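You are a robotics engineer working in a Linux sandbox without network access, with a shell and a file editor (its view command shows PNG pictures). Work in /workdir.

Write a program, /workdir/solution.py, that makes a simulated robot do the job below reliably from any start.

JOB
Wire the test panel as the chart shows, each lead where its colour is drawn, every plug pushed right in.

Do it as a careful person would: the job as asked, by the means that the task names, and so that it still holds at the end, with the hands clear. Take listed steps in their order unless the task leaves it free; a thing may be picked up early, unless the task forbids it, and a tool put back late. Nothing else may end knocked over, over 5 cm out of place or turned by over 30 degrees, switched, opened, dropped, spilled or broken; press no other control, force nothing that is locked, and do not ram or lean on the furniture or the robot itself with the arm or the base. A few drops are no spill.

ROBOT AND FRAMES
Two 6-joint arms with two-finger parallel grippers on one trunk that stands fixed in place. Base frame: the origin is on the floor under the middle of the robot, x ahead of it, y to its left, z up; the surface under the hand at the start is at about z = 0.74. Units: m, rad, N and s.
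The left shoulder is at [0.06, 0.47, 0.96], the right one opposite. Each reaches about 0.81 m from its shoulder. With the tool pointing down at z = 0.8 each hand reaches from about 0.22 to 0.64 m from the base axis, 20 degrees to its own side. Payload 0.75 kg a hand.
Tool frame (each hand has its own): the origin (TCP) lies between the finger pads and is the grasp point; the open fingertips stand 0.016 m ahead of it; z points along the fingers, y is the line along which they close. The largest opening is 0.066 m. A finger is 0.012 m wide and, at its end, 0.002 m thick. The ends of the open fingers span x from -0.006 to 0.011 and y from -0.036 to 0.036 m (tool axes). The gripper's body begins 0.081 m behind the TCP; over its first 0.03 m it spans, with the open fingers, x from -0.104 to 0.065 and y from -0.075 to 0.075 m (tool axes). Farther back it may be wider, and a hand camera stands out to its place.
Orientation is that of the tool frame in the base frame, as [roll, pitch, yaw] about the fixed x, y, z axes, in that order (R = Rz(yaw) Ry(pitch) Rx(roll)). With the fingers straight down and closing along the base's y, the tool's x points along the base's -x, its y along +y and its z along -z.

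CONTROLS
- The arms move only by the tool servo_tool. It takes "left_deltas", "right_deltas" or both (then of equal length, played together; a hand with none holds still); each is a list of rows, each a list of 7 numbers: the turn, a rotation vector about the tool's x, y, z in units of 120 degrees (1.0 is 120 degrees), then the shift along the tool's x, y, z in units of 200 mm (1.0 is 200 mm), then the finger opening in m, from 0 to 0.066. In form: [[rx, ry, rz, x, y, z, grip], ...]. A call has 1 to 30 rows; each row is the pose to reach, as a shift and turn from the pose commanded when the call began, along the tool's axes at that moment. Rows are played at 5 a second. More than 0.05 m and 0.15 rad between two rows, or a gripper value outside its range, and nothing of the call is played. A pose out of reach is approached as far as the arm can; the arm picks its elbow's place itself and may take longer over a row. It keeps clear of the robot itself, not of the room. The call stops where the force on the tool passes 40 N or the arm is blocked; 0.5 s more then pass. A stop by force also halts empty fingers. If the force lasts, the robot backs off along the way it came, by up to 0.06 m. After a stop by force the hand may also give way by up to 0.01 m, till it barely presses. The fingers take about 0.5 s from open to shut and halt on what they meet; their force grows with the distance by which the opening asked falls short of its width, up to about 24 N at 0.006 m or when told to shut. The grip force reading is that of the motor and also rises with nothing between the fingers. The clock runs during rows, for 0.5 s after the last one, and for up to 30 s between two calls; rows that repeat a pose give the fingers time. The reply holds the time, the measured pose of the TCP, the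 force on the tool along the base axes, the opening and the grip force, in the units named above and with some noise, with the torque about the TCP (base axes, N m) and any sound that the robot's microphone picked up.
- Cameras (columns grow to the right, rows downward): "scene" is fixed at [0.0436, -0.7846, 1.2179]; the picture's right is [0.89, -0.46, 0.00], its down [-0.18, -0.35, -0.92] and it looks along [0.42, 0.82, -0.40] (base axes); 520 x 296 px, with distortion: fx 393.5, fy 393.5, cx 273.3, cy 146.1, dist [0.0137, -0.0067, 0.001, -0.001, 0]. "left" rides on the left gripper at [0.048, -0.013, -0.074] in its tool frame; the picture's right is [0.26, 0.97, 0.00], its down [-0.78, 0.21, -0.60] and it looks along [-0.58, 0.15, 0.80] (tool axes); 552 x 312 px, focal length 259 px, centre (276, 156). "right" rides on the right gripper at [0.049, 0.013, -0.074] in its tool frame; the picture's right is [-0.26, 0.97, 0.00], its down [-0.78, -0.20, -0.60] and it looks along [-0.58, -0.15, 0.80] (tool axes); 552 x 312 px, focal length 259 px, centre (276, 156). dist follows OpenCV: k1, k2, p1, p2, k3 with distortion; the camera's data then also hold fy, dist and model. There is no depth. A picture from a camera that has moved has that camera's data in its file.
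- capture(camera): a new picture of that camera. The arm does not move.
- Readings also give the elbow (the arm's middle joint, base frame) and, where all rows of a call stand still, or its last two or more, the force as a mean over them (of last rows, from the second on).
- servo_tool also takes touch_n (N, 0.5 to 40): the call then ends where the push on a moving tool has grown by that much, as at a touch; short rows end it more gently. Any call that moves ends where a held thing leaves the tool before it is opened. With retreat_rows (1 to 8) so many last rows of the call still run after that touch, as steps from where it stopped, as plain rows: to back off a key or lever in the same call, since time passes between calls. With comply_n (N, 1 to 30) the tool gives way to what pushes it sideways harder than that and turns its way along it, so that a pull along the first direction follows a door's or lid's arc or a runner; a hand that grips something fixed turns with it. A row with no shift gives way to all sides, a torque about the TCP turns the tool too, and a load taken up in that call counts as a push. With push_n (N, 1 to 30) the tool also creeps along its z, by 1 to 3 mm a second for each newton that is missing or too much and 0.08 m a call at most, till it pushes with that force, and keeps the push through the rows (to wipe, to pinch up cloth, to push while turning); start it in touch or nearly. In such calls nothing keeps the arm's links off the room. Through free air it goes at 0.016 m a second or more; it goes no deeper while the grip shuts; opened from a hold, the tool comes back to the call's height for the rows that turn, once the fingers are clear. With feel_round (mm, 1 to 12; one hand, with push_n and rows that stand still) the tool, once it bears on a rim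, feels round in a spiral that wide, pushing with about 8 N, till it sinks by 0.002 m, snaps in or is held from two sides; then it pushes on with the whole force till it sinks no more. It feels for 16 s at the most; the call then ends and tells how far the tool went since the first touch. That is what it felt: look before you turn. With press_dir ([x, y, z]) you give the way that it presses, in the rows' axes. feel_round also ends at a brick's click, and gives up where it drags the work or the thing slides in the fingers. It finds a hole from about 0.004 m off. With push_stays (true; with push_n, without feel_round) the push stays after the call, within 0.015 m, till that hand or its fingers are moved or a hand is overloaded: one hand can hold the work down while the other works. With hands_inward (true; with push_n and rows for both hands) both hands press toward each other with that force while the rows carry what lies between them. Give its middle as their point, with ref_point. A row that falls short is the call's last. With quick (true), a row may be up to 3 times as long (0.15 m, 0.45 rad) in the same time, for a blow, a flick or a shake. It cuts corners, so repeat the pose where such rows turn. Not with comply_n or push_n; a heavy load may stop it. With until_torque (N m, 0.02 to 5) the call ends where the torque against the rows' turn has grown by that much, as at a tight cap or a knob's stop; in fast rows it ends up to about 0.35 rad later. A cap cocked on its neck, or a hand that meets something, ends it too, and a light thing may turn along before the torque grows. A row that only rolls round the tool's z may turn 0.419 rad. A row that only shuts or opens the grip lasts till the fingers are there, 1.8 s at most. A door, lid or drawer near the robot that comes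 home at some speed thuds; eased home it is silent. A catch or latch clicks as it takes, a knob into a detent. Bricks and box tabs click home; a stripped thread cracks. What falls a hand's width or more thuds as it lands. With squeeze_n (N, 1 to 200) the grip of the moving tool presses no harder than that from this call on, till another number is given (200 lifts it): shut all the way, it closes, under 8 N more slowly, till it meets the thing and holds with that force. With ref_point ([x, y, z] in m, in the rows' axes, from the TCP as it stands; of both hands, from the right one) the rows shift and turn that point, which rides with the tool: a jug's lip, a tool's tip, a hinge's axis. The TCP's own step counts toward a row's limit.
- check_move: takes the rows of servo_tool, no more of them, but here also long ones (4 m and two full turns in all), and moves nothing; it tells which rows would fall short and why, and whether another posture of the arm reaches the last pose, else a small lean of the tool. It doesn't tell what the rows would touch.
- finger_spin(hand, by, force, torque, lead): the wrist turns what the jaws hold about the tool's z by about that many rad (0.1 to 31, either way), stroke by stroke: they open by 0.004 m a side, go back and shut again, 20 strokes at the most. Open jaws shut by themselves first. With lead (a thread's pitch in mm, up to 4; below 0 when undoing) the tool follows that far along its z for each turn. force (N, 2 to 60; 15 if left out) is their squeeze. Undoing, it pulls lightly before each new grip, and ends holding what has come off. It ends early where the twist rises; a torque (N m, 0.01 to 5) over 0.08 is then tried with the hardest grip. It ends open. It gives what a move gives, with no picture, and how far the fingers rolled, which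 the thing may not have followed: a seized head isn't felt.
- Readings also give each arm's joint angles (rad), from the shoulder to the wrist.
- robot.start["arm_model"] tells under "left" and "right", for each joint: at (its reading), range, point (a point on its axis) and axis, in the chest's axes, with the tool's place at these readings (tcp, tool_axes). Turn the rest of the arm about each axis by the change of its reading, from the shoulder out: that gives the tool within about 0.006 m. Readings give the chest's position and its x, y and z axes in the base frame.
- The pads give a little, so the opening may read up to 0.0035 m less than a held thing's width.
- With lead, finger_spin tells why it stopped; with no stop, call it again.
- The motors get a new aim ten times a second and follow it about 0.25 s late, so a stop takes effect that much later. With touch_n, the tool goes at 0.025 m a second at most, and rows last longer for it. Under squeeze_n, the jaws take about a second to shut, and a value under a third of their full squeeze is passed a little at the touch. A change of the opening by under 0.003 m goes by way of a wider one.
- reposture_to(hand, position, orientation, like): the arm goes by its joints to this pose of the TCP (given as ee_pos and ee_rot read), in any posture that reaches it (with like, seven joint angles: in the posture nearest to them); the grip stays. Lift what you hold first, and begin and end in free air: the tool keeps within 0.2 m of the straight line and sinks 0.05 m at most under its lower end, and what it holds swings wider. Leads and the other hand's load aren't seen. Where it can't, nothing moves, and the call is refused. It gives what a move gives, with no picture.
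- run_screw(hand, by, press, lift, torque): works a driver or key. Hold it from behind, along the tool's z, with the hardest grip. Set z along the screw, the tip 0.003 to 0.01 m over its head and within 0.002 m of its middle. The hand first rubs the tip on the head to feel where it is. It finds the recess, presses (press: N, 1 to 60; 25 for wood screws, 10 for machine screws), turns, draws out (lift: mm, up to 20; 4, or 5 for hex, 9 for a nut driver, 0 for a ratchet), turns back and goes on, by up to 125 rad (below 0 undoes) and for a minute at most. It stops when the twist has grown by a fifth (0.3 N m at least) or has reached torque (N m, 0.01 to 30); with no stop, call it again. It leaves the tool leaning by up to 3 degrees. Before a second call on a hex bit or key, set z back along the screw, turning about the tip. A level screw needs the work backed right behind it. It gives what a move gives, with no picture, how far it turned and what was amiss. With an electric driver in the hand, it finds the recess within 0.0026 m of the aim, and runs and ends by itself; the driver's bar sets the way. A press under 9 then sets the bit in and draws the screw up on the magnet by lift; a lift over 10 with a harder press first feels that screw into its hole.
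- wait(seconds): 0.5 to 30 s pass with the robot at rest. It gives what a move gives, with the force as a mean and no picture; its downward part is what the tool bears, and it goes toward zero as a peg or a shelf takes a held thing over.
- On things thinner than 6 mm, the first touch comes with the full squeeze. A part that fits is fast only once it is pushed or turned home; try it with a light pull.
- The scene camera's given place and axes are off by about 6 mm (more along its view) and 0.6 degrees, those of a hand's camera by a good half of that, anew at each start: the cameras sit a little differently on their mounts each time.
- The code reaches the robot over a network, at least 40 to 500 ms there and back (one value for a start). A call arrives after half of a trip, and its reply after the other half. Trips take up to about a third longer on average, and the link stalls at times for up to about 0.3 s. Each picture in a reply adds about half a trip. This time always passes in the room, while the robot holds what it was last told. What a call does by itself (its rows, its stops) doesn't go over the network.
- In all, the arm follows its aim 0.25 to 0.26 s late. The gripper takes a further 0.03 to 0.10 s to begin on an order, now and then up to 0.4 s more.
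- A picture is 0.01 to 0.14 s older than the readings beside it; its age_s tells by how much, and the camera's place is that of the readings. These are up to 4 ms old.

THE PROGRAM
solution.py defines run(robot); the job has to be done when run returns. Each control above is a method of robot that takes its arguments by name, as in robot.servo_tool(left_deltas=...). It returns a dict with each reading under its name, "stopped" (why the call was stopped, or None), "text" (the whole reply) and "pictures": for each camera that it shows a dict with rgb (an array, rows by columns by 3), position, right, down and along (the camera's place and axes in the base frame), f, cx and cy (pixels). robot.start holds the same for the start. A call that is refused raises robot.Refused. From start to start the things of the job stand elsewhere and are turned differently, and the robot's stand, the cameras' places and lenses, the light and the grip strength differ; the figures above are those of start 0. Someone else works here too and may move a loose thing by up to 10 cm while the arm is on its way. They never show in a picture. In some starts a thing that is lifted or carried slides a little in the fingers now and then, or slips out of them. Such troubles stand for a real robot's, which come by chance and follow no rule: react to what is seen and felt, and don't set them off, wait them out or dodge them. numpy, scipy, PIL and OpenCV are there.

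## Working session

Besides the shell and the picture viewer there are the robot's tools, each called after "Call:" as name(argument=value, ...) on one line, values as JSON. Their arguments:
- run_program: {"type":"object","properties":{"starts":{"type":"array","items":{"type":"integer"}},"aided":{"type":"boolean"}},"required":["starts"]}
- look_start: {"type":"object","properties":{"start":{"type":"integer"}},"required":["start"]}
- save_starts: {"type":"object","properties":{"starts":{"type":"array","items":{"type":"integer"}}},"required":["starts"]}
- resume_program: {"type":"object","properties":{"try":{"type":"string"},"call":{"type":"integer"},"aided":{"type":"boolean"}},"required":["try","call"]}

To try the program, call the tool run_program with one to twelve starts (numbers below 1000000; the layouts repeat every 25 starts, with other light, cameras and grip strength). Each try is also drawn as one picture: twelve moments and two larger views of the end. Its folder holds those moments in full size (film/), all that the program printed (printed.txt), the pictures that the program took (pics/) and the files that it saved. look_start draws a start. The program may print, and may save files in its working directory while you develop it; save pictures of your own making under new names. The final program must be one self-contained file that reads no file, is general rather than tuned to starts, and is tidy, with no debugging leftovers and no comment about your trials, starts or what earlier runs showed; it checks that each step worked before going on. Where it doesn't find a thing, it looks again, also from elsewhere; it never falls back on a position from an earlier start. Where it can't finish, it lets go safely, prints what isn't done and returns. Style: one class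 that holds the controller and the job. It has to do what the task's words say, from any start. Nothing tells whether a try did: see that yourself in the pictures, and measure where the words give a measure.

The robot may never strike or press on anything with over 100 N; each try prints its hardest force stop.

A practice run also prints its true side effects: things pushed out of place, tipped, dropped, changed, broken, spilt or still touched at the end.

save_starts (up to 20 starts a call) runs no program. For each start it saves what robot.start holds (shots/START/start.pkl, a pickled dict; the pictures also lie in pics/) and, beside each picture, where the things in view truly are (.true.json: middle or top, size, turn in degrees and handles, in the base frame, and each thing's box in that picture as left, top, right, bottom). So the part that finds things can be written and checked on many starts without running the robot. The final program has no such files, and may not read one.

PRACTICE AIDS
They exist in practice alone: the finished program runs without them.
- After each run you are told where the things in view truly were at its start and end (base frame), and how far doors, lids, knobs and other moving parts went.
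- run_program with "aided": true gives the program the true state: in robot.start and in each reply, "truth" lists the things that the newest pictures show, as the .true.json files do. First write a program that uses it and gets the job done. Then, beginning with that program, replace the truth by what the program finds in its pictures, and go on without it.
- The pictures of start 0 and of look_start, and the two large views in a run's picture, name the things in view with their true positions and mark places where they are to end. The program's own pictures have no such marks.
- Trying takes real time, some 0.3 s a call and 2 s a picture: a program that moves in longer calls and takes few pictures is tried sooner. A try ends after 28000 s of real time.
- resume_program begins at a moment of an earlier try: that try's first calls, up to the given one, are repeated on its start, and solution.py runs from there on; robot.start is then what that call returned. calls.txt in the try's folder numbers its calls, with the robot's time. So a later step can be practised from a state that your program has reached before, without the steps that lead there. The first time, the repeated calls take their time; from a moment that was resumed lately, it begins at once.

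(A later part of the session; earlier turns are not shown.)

```bash
cd /workdir; ls; ls dev runs; wc -l wiring.py; sed -n 1,330p wiring.py
```

```text
dev
dry.py
ed.py
hw.py
lg.py
mk.py
mont.py
off.py
pics
plot.py
runs
shots
solution.py
start0
t.py
tr.py
v
wiring.py
dev:
an_fing.py
an_fric.py
an_k.py
an_pose.py
an_pose2.py
base.py
e1.py
e10.py
e11.py
e12.py
e13.py
e14.py
e15.py
e16.py
e17.py
e18.py
e19.py
e2.py
e20.py
e21.py
e3.py
e37.py
e4.py
e5.py
e6.py
e7.py
e8.py
e9.py
harness.py
job.py
lib1.py
meas1.py
poses.pkl
rings.py
series.pkl
t1.py
t2.py
t3.py
t4.py
t5.py
t_ik.py
tail.py
wiring_024.py
wiring_033.py
wiring_036.py

runs:
004_start0
005_start0
006_start0
007_start0
008_start0
008_start1
008_start5
008_start7
009_start0
009_start21
010_start0
010_start21
011_start0
011_start21
011_start7
012_start0
013_start0
014_start0
015_start0
016_start0
017_start0
018_start0
019_start0
020_start0
021_start0
022_start0
023_start0
024_start0
024_start21
024_start7
025_start0
026_start0
027_start0
028_start0
029_start0
030_start0
031_start0
032_start0
033_start0
034_start0
034_start2
034_start21
034_start8
035_start0
035_start2
035_start21
035_start8
036_start0
036_start2
036_start21
036_start8
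037_start0
037_start16
037_start2
037_start21
037_start3
037_start8
1804 wiring.py
"""Wires the test panel as its chart shows, using the two hand cameras."""
from itertools import islice, product
from types import SimpleNamespace

import cv2
import numpy as np
from scipy.optimize import least_squares
from scipy.spatial import cKDTree
from scipy.spatial.transform import Rotation

HANDS = ("left", "right")
UP = np.array([0.0, 0.0, 1.0])
JOINTS = [0, 1, 3, 4, 5, 6]
OPEN = 0.066
EASY = np.array([0, 0, 0, 0, 1, 0])

# The panel, in its own frame: x away from its front, y to the left, z = 0 on its face.
SOCKETS = np.array([[0.056 * row, 0.038 * k, 0.0]
                    for row, ks in ((1, (3, 2, 0.5, -0.5, -2, -3)),
                                    (0, (3, 2, 1, 0, -1, -2, -3)),
                                    (-1, (3, 2, 0, -2, -3))) for k in ks])
RING = 0.0075
FACE = np.array([0.088, 0.142])
PANEL_HEIGHT = 0.042
TEXEL = 0.0005
# The space kept free for the chart behind the panel: its front at the face's level, half width, top.
CHART = (0.135, 0.19, 0.19)

# A plug, by the distance from the tip of its pin.
PIN, BARREL, PLUG = 0.0155, 0.042, 0.052
RADIUS = 0.0059
MIDDLE = (PIN + BARREL) / 2
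# Points of its outline: distance from the tip, radius, angle round the axis, end (or 0), weight.
OUTLINE = np.array(
    [[s, r, side * np.pi / 2, 0, weight] for side in (-1, 1) for s, r, weight in
     [(s, RADIUS, 1.0) for s in np.linspace(PIN + 0.002, BARREL - 0.002, 8)]
     + [(s, 0.0018, 0.4) for s in (0.005, 0.009, 0.013)]
     + [(BARREL + 0.01 * s, 0.0039 - 0.0012 * s, 0.6) for s in (0.25, 0.55, 0.85)]]
    + [[s, RADIUS - 0.0002, angle, end, 1.0] for s, end in ((PIN, -1), (BARREL, 1))
       for angle in (-1.05, -0.85, -0.65, 0.65, 0.85, 1.05)]
    + [[PIN, RADIUS - 0.0002, angle, -1, 0.7] for angle in (-0.45, 0.45)]
    + [[0.0, 0.0004, angle, -1, 1.0] for angle in (-0.3, 0.3)])

# The outline of an open finger's end in the tool frame.
FINGER = np.array([[0.016, 0.0504, -0.02], [0.0091, 0.0332, 0.016],
                   [-0.0008, 0.0329, 0.0155], [-0.0133, 0.0362, -0.02]])

# The hand's parts, each from one cross-section to another: x from, x to, y from, y to, z.
FINGER_PARTS = [((-0.001, 0.009, 0, 0.002, 0.016), (-0.025, 0.027, 0.003, 0.021, -0.045)),
                ((-0.025, 0.025, 0.004, 0.022, -0.056), (-0.02, 0.02, 0.006, 0.026, -0.08))]
BODY_PARTS = [((-0.023, 0.023, -0.075, 0.075, -0.081), (-0.023, 0.023, -0.075, 0.075, -0.103)),
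              ((-0.03, 0.03, -0.025, 0.025, -0.12), (-0.03, 0.03, -0.03, 0.03, -0.22)),
              ((-0.098, -0.055, -0.026, 0.026, -0.095), (-0.105, -0.06, -0.026, 0.026, -0.125)),
              ((0.047, 0.062, -0.022, 0.022, -0.073), (0.05, 0.065, -0.022, 0.022, -0.092))]
# The place between the pads where a barrel is held, and the openings used round a plug.
PINCH = np.array([0.004, 0.0, 0.0098])
AROUND, CLEAR = 0.03, 0.022
# How far from a plug the hand first stops to look at it.
APPROACH = 0.045
# The angle in degrees between plug and fingers at which a straight cable grazes the gripper's motor.
GRAZING = 44
# Where on its pin a plug is held for the other hand to take it.
PIN_HOLD = 0.002
# The height over the panel's face at which the hands clear the cables.
ABOVE = 0.15
# How far apart the rear ends of a lead's plugs may be held.
SPAN = 0.22

# How far each joint's command leads its reading: at rest, and more or less while it turns.
LEAD = np.array([0.0, -0.006, 0.0, -0.002, -0.002, 0.0, 0.002, 0.0125, 0.007, 0.004, 0.004, 0.002])
LEAD_SPREAD = np.array([0.001, 0.004, 0.003, 0.006, 0.004, 0.006, 0.001, 0.003, 0.002, 0.002, 0.002, 0.001])
# How far each joint gives way under a torque, in rad per N m.
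SOFTNESS = np.array([0.006, 0.0065, 0.004, 0.008, 0.008, 0.008])
# Spread of the joint offsets, the wrist's flex and the camera's mount.
CALIBRATION = np.array([0.025, 0.008, 0.008, 0.06, 0.05, 0.05, 0.012, 0.015, 0.003]
                       + [0.004] * 3 + [0.005] * 3)


def unit(v):
    return v / np.linalg.norm(v, axis=-1, keepdims=True)


def turn(vector):
    return cv2.Rodrigues(np.asarray(vector, float))[0]


def turn_of(matrix):
    return Rotation.from_matrix(matrix).as_rotvec()


def about_z(a):
    c, s = np.cos(a), np.sin(a)
    return np.array([[c, -s, 0], [s, c, 0], [0, 0, 1]])


def about_y(a):
    c, s = np.cos(a), np.sin(a)
    return np.array([[c, 0, s], [0, 1, 0], [-s, 0, c]])


def leaning(azimuth, tilt, camera_up=False):
    """Tool axes with the fingers tilted from straight down toward an azimuth (degrees)."""
    axes = about_z(np.radians(azimuth)) @ about_y(np.pi - np.radians(tilt))
    return axes @ about_z(np.pi) if camera_up else axes


def sample(image, uv):
    """Bilinear samples of an image at an array of pixel places."""
    flat = np.asarray(uv, np.float32).reshape(-1, 2)
    count = len(flat)
    flat = np.pad(flat, ((0, -count % 256), (0, 0))).reshape(-1, 256, 2)
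    out = cv2.remap(image, flat, None, cv2.INTER_LINEAR, borderMode=cv2.BORDER_REPLICATE)
    return out.reshape((-1,) + image.shape[2:])[:count].reshape(uv.shape[:-1] + image.shape[2:])


def skin(parts):
    """Points about a centimetre apart on the surface of parts of the hand."""
    points = []
    for first, last in np.array(parts):
        levels = int(abs(last[4] - first[4]) / 0.011) + 2
        for level, (x0, x1, y0, y1, z) in enumerate(np.linspace(first, last, levels)):
            xs, ys = (np.linspace(a, b, int((b - a) / 0.012) + 2) for a, b in ((x0, x1), (y0, y1)))
            points += [(x, y, z) for x in xs for y in ys
                       if level == 0 or x in (xs[0], xs[-1]) or y in (ys[0], ys[-1])]
    return np.array(points)


class Trouble(Exception):
    """A step did not work out."""


class Wiring:
    def __init__(self, robot):
        self.robot = robot
        self.reply = robot.start
        self.arms = {hand: self.describe_arm(hand) for hand in HANDS}
        self.panel = None
        self.texture = None
        self.marks = None
        self.leads = []
        self.seated = {}
        self.snaps = 0
        self.random = np.random.default_rng(0)
        self.skins = skin(FINGER_PARTS), skin(BODY_PARTS)

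    def mark(self, name):
        """Hook for development."""

    def note(self, *words, **things):
        """Hook for development."""

    # ------------------------------------------------------------------ arm model

    def describe_arm(self, hand):
        start = self.robot.start
        model = start["arm_model"][hand]
        points = np.array(model["point"])
        upper = points[3] - points[1]
        arm = SimpleNamespace(
            name=hand, side=-model["axis"][0][2], limits=np.array(model["range"])[JOINTS].T,
            shoulder=points[1] + np.round(start["chest position"], 3),
            upper=np.linalg.norm(upper), fore=np.linalg.norm(points[5] - points[3]),
            hand=np.linalg.norm(model["tcp"] - points[5]),
            bend=np.arctan2(np.cross(UP, upper) @ model["axis"][1], upper[2]) - model["at"][1],
            calibration=np.zeros(len(CALIBRATION)), spread=np.diag(CALIBRATION ** 2),
            lead=LEAD.copy(), lead_spread=np.diag(LEAD_SPREAD ** 2), drift=np.zeros(6), grip=OPEN,
            white=np.ones(3, np.float32), held=None)
        position, axes = self.reading(arm)
        picture = start["pictures"][hand]
        arm.mount = (axes.T @ (picture["position"] - position), axes.T @ self.camera_axes(picture))
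        arm.q = np.array(model["at"])[JOINTS]
        arm.command = (position, axes)
        return arm

    def reading(self, arm):
        return (np.array(self.reply[arm.name + "_ee_pos"]),
                Rotation.from_euler("xyz", self.reply[arm.name + "_ee_rot"]).as_matrix())

    @staticmethod
    def camera_axes(picture):
        u, _, v = np.linalg.svd(np.array([picture[k] for k in ("right", "down", "along")]).T)
        return u @ v

    @staticmethod
    def links(arm, q):
        """Elbow, wrist and TCP, and the axes of the forearm, the wrist and the tool."""
        waist = about_z(-arm.side * q[0])
        fore = waist @ about_y(q[1] + q[2])
        wrist = fore @ about_z(-arm.side * q[3])
        tool = wrist @ about_y(q[4]) @ about_z(-arm.side * q[5])
        elbow = arm.shoulder + arm.upper * (waist @ about_y(q[1] + arm.bend))[:, 2]
        centre = elbow + arm.fore * fore[:, 2]
        return elbow, centre, centre + arm.hand * tool[:, 2], fore, wrist, tool

    def forward(self, arm, q):
        links = self.links(arm, q)
        return links[2], links[5]

    @staticmethod
    def inverse(arm, position, axes):
        """The joint angles of both wrist postures for a pose; none if it is too far."""
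        reach = position - arm.hand * axes[:, 2] - arm.shoulder
        cosine = (reach @ reach - arm.upper ** 2 - arm.fore ** 2) / (2 * arm.upper * arm.fore)
        if abs(cosine) > 1:
            return []
        fold = np.arccos(cosine)
        waist = np.arctan2(reach[1], reach[0])
        lift = (np.arctan2(np.hypot(reach[0], reach[1]), reach[2])
                - np.arctan2(arm.fore * np.sin(fold), arm.upper + arm.fore * cosine))
        w = (about_z(waist) @ about_y(lift + fold)).T @ axes
        return [np.array([-arm.side * waist, lift - arm.bend, fold + arm.bend,
                          -arm.side * np.arctan2(f * w[1, 2], f * w[0, 2]),
                          f * np.arccos(np.clip(w[2, 2], -1, 1)),
                          -arm.side * np.arctan2(f * w[2, 1], -f * w[2, 0])]) for f in (1, -1)]

    def joint_error(self, arm, q, calibration):
        """True minus read joint angles: offsets, and the wrist's flex under the hand's weight."""
        _, _, _, fore, wrist, tool = self.links(arm, q)
        torque = np.cross(0.08 * tool[:, 2] - 0.01 * tool[:, 0], -8.3 * UP)
        load = np.array([-arm.side * fore[:, 2], wrist[:, 1], -arm.side * tool[:, 2]]) @ torque
        return calibration[:6] + np.r_[0, 0, 0, calibration[6:9] * load]

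    def tool_at(self, arm, q, calibration=None):
        calibration = arm.calibration if calibration is None else calibration
        return self.forward(arm, q + self.joint_error(arm, q, calibration))

    @staticmethod
    def camera_mount(arm, calibration=None):
        calibration = arm.calibration if calibration is None else calibration
        return arm.mount[0] + calibration[9:12], turn(calibration[12:]) @ arm.mount[1]

    def camera_at(self, arm, q, calibration=None):
        position, axes = self.tool_at(arm, q, calibration)
        offset, mounting = self.camera_mount(arm, calibration)
        return position + axes @ offset, axes @ mounting

    def tool(self, arm):
        """Where the tool truly is, as far as the model and the last picture tell."""
        position, axes = self.tool_at(arm, arm.q)
        return position + arm.drift[:3], turn(arm.drift[3:]) @ axes

    def postures(self, arm, position, axes, margin=0.1):
        """Joint readings at which the tool truly has this pose."""
        found = []
        for true in self.inverse(arm, position - arm.drift[:3], turn(-arm.drift[3:]) @ axes):
            q = true - self.joint_error(arm, true, arm.calibration)
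            q = true - self.joint_error(arm, q, arm.calibration)
            if (q > arm.limits[0] + margin).all() and (q < arm.limits[1] - margin).all() \
                    and q[2] > 0.45:
                found.append(q)
        return found

    def posture(self, arm, position, axes, near=None, margin=0.03):
        near = arm.q if near is None else near
        found = self.postures(arm, position, axes, margin)
        if not found:
            raise Trouble(f"the {arm.name} arm cannot reach {np.round(position, 3)}")
        return min(found, key=lambda q: np.abs(q - near).sum())

    # --------------------------------------------------------------------- motion

    def call(self, name, **arguments):
        try:
            reply = getattr(self.robot, name)(**arguments)
        except self.robot.Refused as refusal:
            raise Trouble(f"the robot refused a step: {refusal}") from refusal
        self.snaps += "snap" in str(reply.get("heard"))
        if name != "capture":
            self.reply = reply
            for arm in self.arms.values():
                coarse = np.array(reply[arm.name + "_joint angles"])[JOINTS]
                arm.q = self.joints_of(arm, *self.reading(arm), coarse)
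        return reply

    def joints_of(self, arm, position, axes, near, within=0.1):
        found = [q for q in self.inverse(arm, position, axes) if np.abs(q - near).max() < within]
        return found[0] if found else near

    def other(self, arm):
        return next(other for other in self.arms.values() if other is not arm)

    def play(self, poses, **options):
        """Commands lists of poses, given by hand, in one call."""
        arms = [self.arms[hand] for hand in poses]
        for arm in arms:
            position, axes = arm.command
            options[arm.name + "_deltas"] = [
                [float(v) for v in np.r_[turn_of(axes.T @ r) / np.radians(120),
                                         axes.T @ (p - position) / 0.2, arm.grip]]
                for p, r in poses[arm.name]]
        reply = self.call("servo_tool", **options)
        for arm in arms:
            arm.command = poses[arm.name][-1]
        short = [arm for arm in self.arms.values() if reply["stopped"]
                 or any(arm.name in key and "out of reach" in key for key in reply)]
        for arm in short:
            arm.command = self.reading(arm)
        if short:
            raise Trouble("an arm did not get to its goal")

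    def aims(self, arm, path, push):
        """Joint commands that lead a path by the friction and by a push downward, and the last senses."""
        sense, moved_to, aims = np.zeros(6), arm.q, [self.joints_of(arm, *arm.command, arm.q, 1.0)]
        for q in path:
            moving = np.abs(q - moved_to) > 8e-4
            sense, moved_to = np.where(moving, np.sign(q - moved_to), sense), np.where(moving, q, moved_to)
            aims.append(q + arm.lead[:6] + sense * arm.lead[6:])
            if push:
                aims[-1] -= push * SOFTNESS * self.jacobian(arm, q, PINCH)[2]
        return np.array(aims), sense

    def rows_needed(self, arm, first, last, speed):
        for count in range(1, 200):
            part = [self.forward(arm, q) for q in np.linspace(first, last, count + 1)]
            if all(np.linalg.norm(a[0] - b[0]) < min(0.045, speed / 5 + 0.012)
                   and np.trace(a[1].T @ b[1]) > 1 + 2 * np.cos(0.14) for a, b in zip(part, part[1:])):
                break
        return count

    def follow(self, paths, speed=0.2, hold=0, push=None):
        """Moves through equally many joint readings for each hand given, and learns from free moves."""
        arms = [self.arms[hand] for hand in paths]
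        starts = [arm.q for arm in arms]
        aims, senses = zip(*(self.aims(arm, paths[arm.name], push) for arm in arms))
        rows = []
        for first, last in zip(np.stack(aims, axis=1), np.stack(aims, axis=1)[1:]):
            count = max(self.rows_needed(arm, a, b, speed) for arm, a, b in zip(arms, first, last))
            rows += list(np.linspace(first, last, count + 1)[1:])
        rows += [rows[-1]] * hold
        for part in np.array_split(rows, (len(rows) + 27) // 28):
```

```bash
cd /workdir; sed -n 330,760p wiring.py
```

```text
        for part in np.array_split(rows, (len(rows) + 27) // 28):
            self.play({arm.name: [self.forward(arm, q) for q in part[:, k]] for k, arm in enumerate(arms)})
        if push is None:
            for arm, aim, sense, start in zip(arms, aims, senses, starts):
                self.learn_lead(arm, aim[-1] - arm.q, sense, np.abs(arm.q - start))

    def jacobian(self, arm, q, point=np.zeros(3)):
        """How a point of the tool shifts and the tool turns with each joint."""
        position, axes = self.forward(arm, q)
        poses = [self.forward(arm, q + change) for change in 1e-5 * np.eye(6)]
        return np.array([np.r_[p - position + (r - axes) @ point, turn_of(r @ axes.T)] for p, r in poses]).T / 1e-5

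    def learn_lead(self, arm, lead, sense, way):
        """Updates how far the commands must lead the joints from where a free move ended."""
        arm.lead_spread[:6, :6] += np.diag(LEAD_SPREAD[:6] ** 2) * min(0.01 + way.max(), 0.5)
        inverse = np.linalg.pinv(self.jacobian(arm, arm.q), 0.01)
        noise = inverse @ np.diag([0.0003] * 3 + [0.004] * 3) ** 2 @ inverse.T
        noise += np.diag(np.where((sense != 0) & (way > 0.0015), 0.001 + min(0.02 * way.max(), 0.004), 0.02) ** 2)
        model = np.c_[np.eye(6), np.diag(sense)]
        gain = arm.lead_spread @ model.T @ np.linalg.inv(model @ arm.lead_spread @ model.T + noise)
        arm.lead = arm.lead + gain @ np.clip(lead - model @ arm.lead, -0.02, 0.02)
        arm.lead_spread = arm.lead_spread - gain @ model @ arm.lead_spread

    def line(self, arm, position, axes=None, speed=0.12, **options):
        """Moves the tool along a straight line."""
        here, now = self.tool(arm)
        twist = turn_of(now.T @ (now if axes is None else axes))
        count = int(max(np.linalg.norm(position - here) * 5 / speed,
                        np.linalg.norm(twist) / 0.1)) + 1
        path = [arm.q]
        for share in np.arange(1, count + 1) / count:
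            path.append(self.posture(arm, here + share * (position - here),
                                     now @ turn(share * twist), path[-1]))
        self.follow({arm.name: path[1:]}, speed, **options)

    def swing(self, arm, q):
        """Moves by the joints, easing out at the end."""
        arm.drift = np.zeros(6)
        ease = min(0.5, 0.04 / max(np.abs(q - arm.q).max(), 1e-6))
        self.follow({arm.name: [q + (arm.q - q) * ease, q]})

    def set_grip(self, arm, opening, **options):
        arm.grip = opening
        self.play({arm.name: [arm.command]}, **options)
        return self.reply[arm.name + "_width"]

    # -------------------------------------------------------------------- cameras

    def look(self, arm):
        """Takes a picture, placed as well as the arm's model and the panel in it allow."""
        picture = self.call("capture", camera=arm.name)["pictures"][arm.name]
        axes = self.camera_axes(picture) @ arm.mount[1].T
        arm.q = self.joints_of(arm, picture["position"] - axes @ arm.mount[0], axes, arm.q)
        rgb = np.ascontiguousarray(picture["rgb"], dtype=np.float32)
        view = SimpleNamespace(arm=arm, q=arm.q, rgb=rgb, grey=rgb.mean(axis=2), f=picture["f"],
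                               centre=np.array([picture["cx"], picture["cy"]]) - 0.5, fixed=False,
                               opening=self.reply[arm.name + "_width"], misfit=None)
        view.smooth = cv2.GaussianBlur(rgb, (0, 0), 0.7)
        view.fingers = self.finger_mask(view).astype(np.float32)
        view.position, view.axes = self.camera_at(arm, arm.q)
        if self.texture is not None and (self.fix_on_panel(view) or self.fix_by_few(view)):
            offset, mounting = self.camera_mount(arm)
            axes, model = view.axes @ mounting.T, self.tool_at(arm, arm.q)
            arm.drift = np.r_[view.position - axes @ offset - model[0], turn_of(axes @ model[1].T)]
            view.fixed = True
        return view

    @staticmethod
    def project(view, points, shift=None):
        position, axes = view.position, view.axes
        if shift is not None:
            position, axes = position + shift[:3], turn(shift[3:]) @ axes
        local = (points - position) @ axes
        return local[..., :2] / np.maximum(local[..., 2:], 1e-3) * view.f + view.centre

    @staticmethod
    def rays(view, uv):
        flat = (np.asarray(uv, float) - view.centre) / view.f
        return np.concatenate([flat, np.ones_like(flat[..., :1])], axis=-1) @ view.axes.T

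    def on_level(self, view, uv, height):
        """Where the rays of pixels meet a level plane, and their depths there."""
        rays = self.rays(view, uv)
        depth = (height - view.position[2]) / np.minimum(rays[..., 2], -1e-3)
        return view.position + rays * depth[..., None], depth

    @staticmethod
    def inside(view, uv, margin=0):
        return ((uv >= margin) & (uv <= np.array(view.grey.shape[::-1]) - 1 - margin)).all(axis=-1)

    def hand_view(self, view):
        """The same picture with its camera placed in the tool frame."""
        local = SimpleNamespace(**vars(view))
        local.position, local.axes = self.camera_mount(view.arm)
        return local

    def finger_mask(self, view):
        """The pixels that the fingers may cover."""
        mask = np.zeros(view.grey.shape, np.uint8)
        local = self.hand_view(view)
        body = np.array([[0.011, 0.0, 0.018], [-0.003, 0.0, 0.018], [0.018, 0.019, -0.02],
                         [-0.016, 0.0, -0.02], [0.018, 0.0, -0.02], [-0.022, 0.0, -0.05]])
        base = np.array([[x, y, z] for x in (-0.02, 0.021) for y, z in
                         ((0.0, -0.03), (0.024, -0.028), (0.04, -0.04), (0.04, -0.06), (0.0, -0.06))])
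        for side in (-1, 1):
            for part in (body, base):
                uv = self.project(local, (part + [0, view.opening / 2, 0]) * [1, side, 1])
                cv2.fillConvexPoly(mask, cv2.convexHull(np.round(uv).astype(np.int32)), 1)
        return mask > 0

    # ---------------------------------------------------------------------- panel

    def on_panel(self, points, panel=None):
        panel = self.panel if panel is None else panel
        return points @ about_z(panel[3]).T + panel[:3]

    def find_rings(self, view):
        """Centres and long diameters of dark ellipses on a light ground."""
        grey = cv2.resize(view.grey, None, fx=2, fy=2, interpolation=cv2.INTER_CUBIC)
        shade = grey / (cv2.morphologyEx(grey, cv2.MORPH_CLOSE, np.ones((75, 75), np.uint8)) + 5)
        rings = []
        for level in (0.6, 0.45, 0.75):
            outlines, tree = cv2.findContours((shade < level).astype(np.uint8),
                                              cv2.RETR_CCOMP, cv2.CHAIN_APPROX_NONE)
            for outline, links in zip(outlines, tree[0] if outlines else []):
                if links[3] >= 0 or len(outline) < 24:
                    continue
                (u, v), (short, long), _ = cv2.fitEllipse(outline)
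                ring = np.array([u / 2 - 0.25, v / 2 - 0.25, long / 2])
                if 6 < short and long < min(100, 3.5 * short) \
                        and abs(cv2.contourArea(outline) / (np.pi * short * long / 4) - 1) < 0.035 \
                        and all(np.linalg.norm(ring[:2] - other[:2]) > 3 for other in rings):
                    rings.append(ring)
        return np.array(rings).reshape(-1, 3)

    @staticmethod
    def match_layout(flat, pixels, slack, tolerance):
        """Matches spots to the sockets: their numbers, their pixels and the mapping, or None.

        flat holds the spots as complex numbers, roughly to the panel's scale and turn.
        """
        layout = SOCKETS @ [1, 1j, 0]
        pairs = np.array([(a, b) for a in range(len(layout)) for b in range(len(layout))
                          if 0 < abs(layout[a] - layout[b]) < 0.08])
        guesses = {}
        for i, j in zip(*np.triu_indices(len(flat), 1)):
            factor = (flat[j] - flat[i]) / (layout[pairs[:, 1]] - layout[pairs[:, 0]])
            likely = (np.abs(np.log(np.abs(factor))) < slack) & (np.abs(np.angle(factor)) < 0.9)
            for k, a in zip(factor[likely], pairs[likely, 0]):
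                gaps = np.abs((flat[i] + k * (layout - layout[a]))[:, None] - flat)
                hits = np.where(gaps.min(axis=1) < 0.011 * abs(k))[0]
                if len(hits) >= 6:
                    guesses[tuple(hits), tuple(gaps.argmin(axis=1)[hits])] = len(hits)
        fits = []
        for numbers, which in sorted(guesses, key=guesses.get)[-40:]:
            mapping = cv2.findHomography(SOCKETS[list(numbers), :2], pixels[list(which)])[0]
            if mapping is not None:
                uv = cv2.perspectiveTransform(SOCKETS[None, :, :2], mapping)[0]
                gaps = np.linalg.norm(uv[:, None] - pixels, axis=2)
                hits = np.where(gaps.min(axis=1) < tolerance)[0]
                if len(set(gaps.argmin(axis=1)[hits])) == len(hits):
                    fits.append((hits, pixels[gaps.argmin(axis=1)[hits]], uv))
        fits.sort(key=lambda fit: -len(fit[0]))
        if not fits or len(fits[0][0]) < 7:
            return None
        numbers, places, uv = fits[0]
        if any(len(other[0]) == len(numbers) and np.abs(other[2] - uv)[numbers].max() > 10
               for other in fits[1:]):
            return None
        return fits[0]

    def match_rings(self, view):
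        """Tells which sockets a picture shows: their numbers and their pixels."""
        rings = self.find_rings(view)
        rays = self.rays(view, rings[:, :2])
        level = view.position[2] + rays[:, 2] * 2 * RING * view.f / rings[:, 2]
        pixels = rings[(rays[:, 2] < -0.2) & (np.abs(level - 0.8) < 0.09), :2]
        match = self.match_layout(self.on_level(view, pixels, 0.8)[0] @ [1, 1j, 0], pixels, 0.3, 1.5)
        return match and match[:2]

    def finger_outline(self, views):
        """Pixels on the edges of the open fingers' ends, each with the edge that it lies on."""
        light = np.percentile([view.grey for view in views], 80, axis=0).astype(np.float32)
        light = cv2.GaussianBlur(np.minimum(light, 170), (0, 0), 0.7)
        local = self.hand_view(views[0])
        edges = [(FINGER[a] * [1, side, 1], FINGER[a + 1] * [1, side, 1], side)
                 for side in (-1, 1) for a in range(3)]
        shares = (np.linspace(0.45, 0.92, 8), np.linspace(0.25, 0.75, 5), np.linspace(0.08, 0.55, 8))
        points = np.array([a + s * (b - a) for k, (a, b, _) in enumerate(edges) for s in shares[k % 3]])
        along = np.array([self.project(local, b) - self.project(local, a)
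                          for k, (a, b, _) in enumerate(edges) for _ in shares[k % 3]])
        normals = unit(along[:, ::-1] * [1, -1]) * -np.sign(points[:, 1:2])
        grid = np.arange(-0.012, 0.0121, 0.001)
        shifts = np.array(np.meshgrid(grid, grid[6:-6], grid)).reshape(3, -1).T
        uv = self.project(local, points - shifts[:, None])
        contrast = (sample(light, uv + 2 * normals) - sample(light, uv - 2 * normals)).mean(axis=1)
        uv = uv[contrast.argmax()]
        steps = np.arange(-5, 5.01, 0.25)
        slope = np.gradient(sample(light, uv[:, None] + steps[:, None] * normals[:, None]), axis=1)
        weights = np.maximum(slope - 0.5 * slope.max(axis=1, keepdims=True), 0) + 1e-9
        places = uv + normals * (weights @ steps / weights.sum(axis=1))[:, None]
        return points, normals, places

    def calibrate(self, views):
        """Fits the panel's place and both arms' errors to the sockets and fingers seen."""
        outlines = {hand: self.finger_outline([v for v in views if v.arm.name == hand])
                    for hand in HANDS}
        size = len(CALIBRATION)

        def residuals(x):
            out = []
            for k, hand in enumerate(HANDS):
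                arm, calibration = self.arms[hand], x[4 + k * size:4 + (k + 1) * size]
                for view in views:
                    if view.arm is arm and view.rings:
                        view.position, view.axes = self.camera_at(arm, view.q, calibration)
                        uv = self.project(view, self.on_panel(SOCKETS[view.rings[0]], x[:4]))
                        out.append((uv - view.rings[1]).ravel() * 3 / np.sqrt(len(uv)))
                points, normals, places = outlines[hand]
                local = self.hand_view(next(v for v in views if v.arm is arm))
                local.position, local.axes = self.camera_mount(arm, calibration)
                out.append(((self.project(local, points) - places) * normals).sum(axis=1) * 0.7)
                out.append(calibration / CALIBRATION)
            return np.concatenate(out)

        fit = least_squares(residuals, np.r_[self.panel, np.zeros(2 * size)], loss="soft_l1",
                            x_scale=np.r_[[0.01] * 4, CALIBRATION, CALIBRATION], max_nfev=30)
        self.panel = fit.x[:4]
        for k, hand in enumerate(HANDS):
            part = slice(4 + k * size, 4 + (k + 1) * size)
            self.arms[hand].calibration = fit.x[part].copy()
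            self.arms[hand].spread = 4 * np.linalg.inv(fit.jac[:, part].T @ fit.jac[:, part])
        self.note("calibrated", self.panel, np.sqrt(np.mean(fit.fun ** 2)), np.abs(fit.fun).max())
        for view in views:
            view.position, view.axes = self.camera_at(view.arm, view.q)
            if view.rings:
                self.place_view(view, self.on_panel(SOCKETS[view.rings[0]]), view.rings[1],
                                np.diag([0.002] * 3 + [0.01] * 3) ** 2)

    def place_view(self, view, points, uv, spread, start=None):
        """Shifts a picture's camera so that known points fall on their pixels."""
        shift, prior = np.zeros(6) if start is None else start, np.linalg.inv(spread)
        for softness in (4.0, 2.0, 1.0, 0.5, 0.4, 0.4):
            base = self.project(view, points, shift)
            jacobian = np.stack([(self.project(view, points, shift + d) - base).ravel() / 1e-5
                                 for d in np.eye(6) * 1e-5], axis=1)
            gaps = np.linalg.norm(uv - base, axis=1)
            weights = np.repeat(1 / (1 + (gaps / softness) ** 2) ** 2, 2) / (0.6 * softness) ** 2
            information = jacobian.T * weights @ jacobian + prior
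            shift += np.linalg.solve(information,
                                     jacobian.T * weights @ (uv - base).ravel() - prior @ shift)
        view.position, view.axes = view.position + shift[:3], turn(shift[3:]) @ view.axes
        return shift, np.linalg.inv(information), gaps < 0.9

    def face_points(self):
        x, y = np.meshgrid(*(np.arange(-half, half, TEXEL) for half in FACE), indexing="ij")
        return np.stack([x, y, np.zeros_like(x)], axis=-1)

    def learn_texture(self, views):
        """Joins the pictures to a flat map of the panel's print, and picks marks on it."""
        points = self.on_panel(self.face_points())
        layers, weights = [], []
        for view in views:
            uv = self.project(view, points)
            flat = sample(view.grey, uv)
            free = cv2.erode((self.inside(view, uv) & (sample(
                self.finger_mask(view).astype(np.float32), uv) == 0)).astype(np.uint8), np.ones((9, 9)))
            paper = cv2.GaussianBlur(cv2.morphologyEx(flat, cv2.MORPH_CLOSE, np.ones((41, 41))), (0, 0), 6)
            layers.append(flat / (paper + 1))
            sight = view.position - points
            weights.append(free * (sight[..., 2] / np.linalg.norm(sight, axis=2) ** 3) ** 2)
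        layers, weights = np.array(layers), np.array(weights)
        order = layers.argsort(axis=0)
        share = np.take_along_axis(weights, order, 0).cumsum(axis=0)
        median = np.take_along_axis(np.take_along_axis(layers, order, 0),
                                    (share >= share[-1] / 2).argmax(axis=0)[None], 0)
        weights = weights * np.exp(-((layers - median) / 0.25) ** 2)
        total = weights.sum(axis=0)
        self.texture = np.where(total > 0, (layers * weights).sum(axis=0) / (total + 1e-12),
                                1).astype(np.float32)
        usable = cv2.erode((total > 0).astype(np.uint8), np.ones((37, 37)), borderValue=0)
        for socket in SOCKETS:
            cv2.circle(usable, tuple(int(v) for v in ((socket[:2] + FACE) / TEXEL)[::-1]), 24, 0, -1)
        corners = cv2.goodFeaturesToTrack(cv2.GaussianBlur(self.texture, (0, 0), 1.5), 70, 0.04, 20,
                                          mask=usable, blockSize=17)[:, 0, ::-1]
        self.marks = np.vstack([SOCKETS, np.c_[corners * TEXEL - FACE, np.zeros(len(corners))]])

    def match_marks(self, view, reach):
        """Finds the panel's marks within some pixels of where they are expected."""
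        height, width = view.grey.shape
        corners = np.array([[0, 0], [0.05, 0], [0.05, 0.05], [0, 0.05]])
        centre = np.clip(((self.on_level(view, [width / 2, height / 8], self.panel[2])[0]
                           - self.panel[:3]) @ about_z(self.panel[3]))[:2], -FACE, FACE)
        local = (self.on_panel(np.c_[corners + centre, np.zeros(4)]) - view.position) @ view.axes
        plane = np.c_[(local[1] - local[0]) / 0.05, (local[3] - local[0]) / 0.05, local[0]]
        plane = plane @ [[0, TEXEL, -FACE[0] - centre[0]], [TEXEL, 0, -FACE[1] - centre[1]], [0, 0, 1]]
        lens = np.array([[3 * view.f, 0, 3 * view.centre[0] + 1], [0, 3 * view.f, 3 * view.centre[1] + 1],
                         [0, 0, 1]])
        drawn = cv2.warpPerspective(self.texture, lens @ plane, (3 * width, 3 * height), borderValue=1)
        drawn = cv2.GaussianBlur(cv2.resize(drawn, (width, height), interpolation=cv2.INTER_AREA), (0, 0), 0.8)
        grey = cv2.GaussianBlur(view.grey, (0, 0), 0.6)
        covered = self.finger_mask(view)
        points, places = [], []
        for number, point in enumerate(self.on_panel(self.marks)):
            sight = view.position - point
            depth = -sight @ view.axes[:, 2]
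            if number in self.seated or depth < 0.04 or sight[2] < 0.2 * np.linalg.norm(sight):
                continue
            uv = self.project(view, point)
            box = self.project(view, point + 0.009 * np.array([[1, 0, 0], [0, 1, 0], [0.7, 0.7, 0], [0.7, -0.7, 0]]))
            a, b = np.clip(np.abs(box - uv).max(axis=0), 5, 26).astype(int)
            u, v = np.round(uv).astype(int)
            if not (a < u < width - a - 1 and b < v < height - b - 1) \
                    or covered[v - b:v + b + 1, u - a:u + a + 1].mean() > 0.1:
                continue
            left, top = max(u - a - reach, 0), max(v - b - reach, 0)
            score = cv2.matchTemplate(grey[top:v + b + reach + 1, left:u + a + reach + 1],
                                      drawn[v - b:v + b + 1, u - a:u + a + 1], cv2.TM_CCOEFF_NORMED)
            _, best, _, (i, j) = cv2.minMaxLoc(score)
            if best > 0.72 and 0 < i < score.shape[1] - 1 and 0 < j < score.shape[0] - 1:
                patch = score[j - 1:j + 2, i - 1:i + 2]
                slope = np.array([patch[1, 2] - patch[1, 0], patch[2, 1] - patch[0, 1]]) / 2
                cross = (patch[2, 2] + patch[0, 0] - patch[0, 2] - patch[2, 0]) / 4
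                bend = np.array([[patch[1, 2] + patch[1, 0] - 2 * best, cross],
                                 [cross, patch[2, 1] + patch[0, 1] - 2 * best]]) - 1e-4 * np.eye(2)
                fine = np.clip(-np.linalg.solve(bend, slope), -1, 1)
                points.append(point)
                places.append(uv + [left + i + a - u, top + j + b - v] + fine)
        return np.array(points).reshape(-1, 3), np.array(places).reshape(-1, 2)

    def fix_on_panel(self, view):
        """Places a picture by the panel's print, and lets the arm's model learn from it."""
        arm = view.arm
        guess = (view.position, view.axes)
        columns = []
        for change in np.diag(CALIBRATION * 1e-3):
            position, axes = self.camera_at(arm, view.q, arm.calibration + change)
            columns.append(np.r_[position - guess[0], turn_of(axes @ guess[1].T)] / change.max())
        jacobian = np.array(columns).T
        spread = jacobian @ arm.spread @ jacobian.T + np.diag([0.0015] * 3 + [0.007] * 3) ** 2
        points, uv = next(filter(None, (self.agreeing_marks(view, reach, 4 * spread) for reach in (14, 32))), ([], []))
        start = np.r_[view.position - guess[0], turn_of(view.axes @ guess[1].T)]
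        view.position, view.axes = guess
        if not len(points):
            return False
        shift, remaining, good = self.place_view(view, points, uv, spread, start)
        gain = arm.spread @ jacobian.T @ np.linalg.inv(spread)
        trust = min(1, 12 / (shift @ np.linalg.solve(spread, shift)))
        arm.calibration = arm.calibration + 0.5 * trust * gain @ shift
        arm.spread = arm.spread - 0.3 * trust * gain @ (spread - remaining) @ gain.T
        self.note("fix", arm.name, good.sum(), len(points), 1000 * shift[:3], np.degrees(shift[3:]),
                  np.sqrt(np.mean((self.project(view, points) - uv) ** 2)))
        return True

    def agreeing_marks(self, view, reach, spread):
        """Turns a picture's camera onto the marks found within a reach; gives those that agree, or None."""
        guess = (view.position, view.axes)
        points, uv = self.match_marks(view, reach)
        gaps = uv - self.project(view, points)
        votes = np.linalg.norm(gaps[:, None] - gaps, axis=2) < 4
        if len(points) >= 4 and votes.sum(axis=1).max() >= 4:
            agreed = votes[votes.sum(axis=1).argmax()]
            ray = unit(self.rays(view, uv[agreed])).mean(axis=0)
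            view.axes = turn(np.cross(ray, unit(points[agreed] - view.position).mean(axis=0))) @ view.axes
            self.place_view(view, points, uv, spread)
            points, uv = self.match_marks(view, 4)
            if len(points) >= 4:
                self.place_view(view, points, uv, spread)
                good = np.linalg.norm(self.project(view, points) - uv, axis=1) < 1.2
                if good.sum() >= max(4, 0.55 * len(good)):
                    return points[good], uv[good]
        view.position, view.axes = guess
        return None

    def fix_by_few(self, view):
        """Places a picture as the last one was, corrected by whatever marks it shows."""
        position, axes = self.tool(view.arm)
        offset, mounting = self.camera_mount(view.arm)
        view.position, view.axes = guess = position + axes @ offset, axes @ mounting
        points, uv = self.match_marks(view, 9)
        if len(points) >= 2:
            good = self.place_view(view, points, uv, np.diag([0.001] * 3 + [0.004] * 3) ** 2)[2]
            self.note("few", view.arm.name, good.sum(), len(good), 1000 * (view.position - guess[0]))
            if good.sum() >= max(2, 0.6 * len(good)):
                return True
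        view.position, view.axes = guess
        return False

    def park(self, arm):
        q = self.posture(arm, np.array([0.3, 0.38 * arm.side, 1.0]), leaning(0, 0), EASY)
        if self.texture is None:
            self.swing(arm, q)
        else:
            self.travel({arm.name: q})

    def look_from(self, arm, position, axes):
        """Takes a picture from a pose, or from the nearest one toward the shoulder in reach."""
        inward = unit((arm.shoulder - position) * [1, 1, 0])
        while not self.postures(arm, position, axes) and position @ inward < arm.shoulder @ inward:
            position = position + 0.01 * inward
        self.swing(arm, self.posture(arm, position, axes, EASY))
        return self.look(arm)

    def survey(self):
        """Finds the panel, calibrates both arms on it and maps its print."""
        views = []

        def glance(arm, position, axes):
            view = self.look_from(arm, position, axes)
            view.rings = self.match_rings(view)
            views.append(view)
            self.note("glance", arm.name, view.rings and view.rings[0])
            return view

        left, right = self.arms["left"], self.arms["right"]
        self.park(right)
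        for x, y in ((0.36, 0.05), (0.40, 0.12), (0.32, -0.03), (0.30, 0.15), (0.26, 0.05)):
            view = glance(left, np.array([x, y, 0.98]), leaning(-45, 0))
            if view.rings:
                break
        else:
            raise Trouble("the panel was not found")
        numbers, uv = view.rings
        self.panel = least_squares(
            lambda x: (self.project(view, self.on_panel(SOCKETS[numbers], x)) - uv).ravel(),
            np.r_[self.on_level(view, uv, 0.8)[0].mean(axis=0), 0]).x
        for arm in (left, right):
            for azimuth, tilt, up, offset in ((10, 15, False, (-0.12, 0.02, 0.14)),
                                              (45, 5, False, (-0.06, 0.07, 0.14)),
                                              (75, 15, False, (-0.02, 0.12, 0.13)),
                                              (100, 20, True, (-0.01, 0.0, 0.16)),
```

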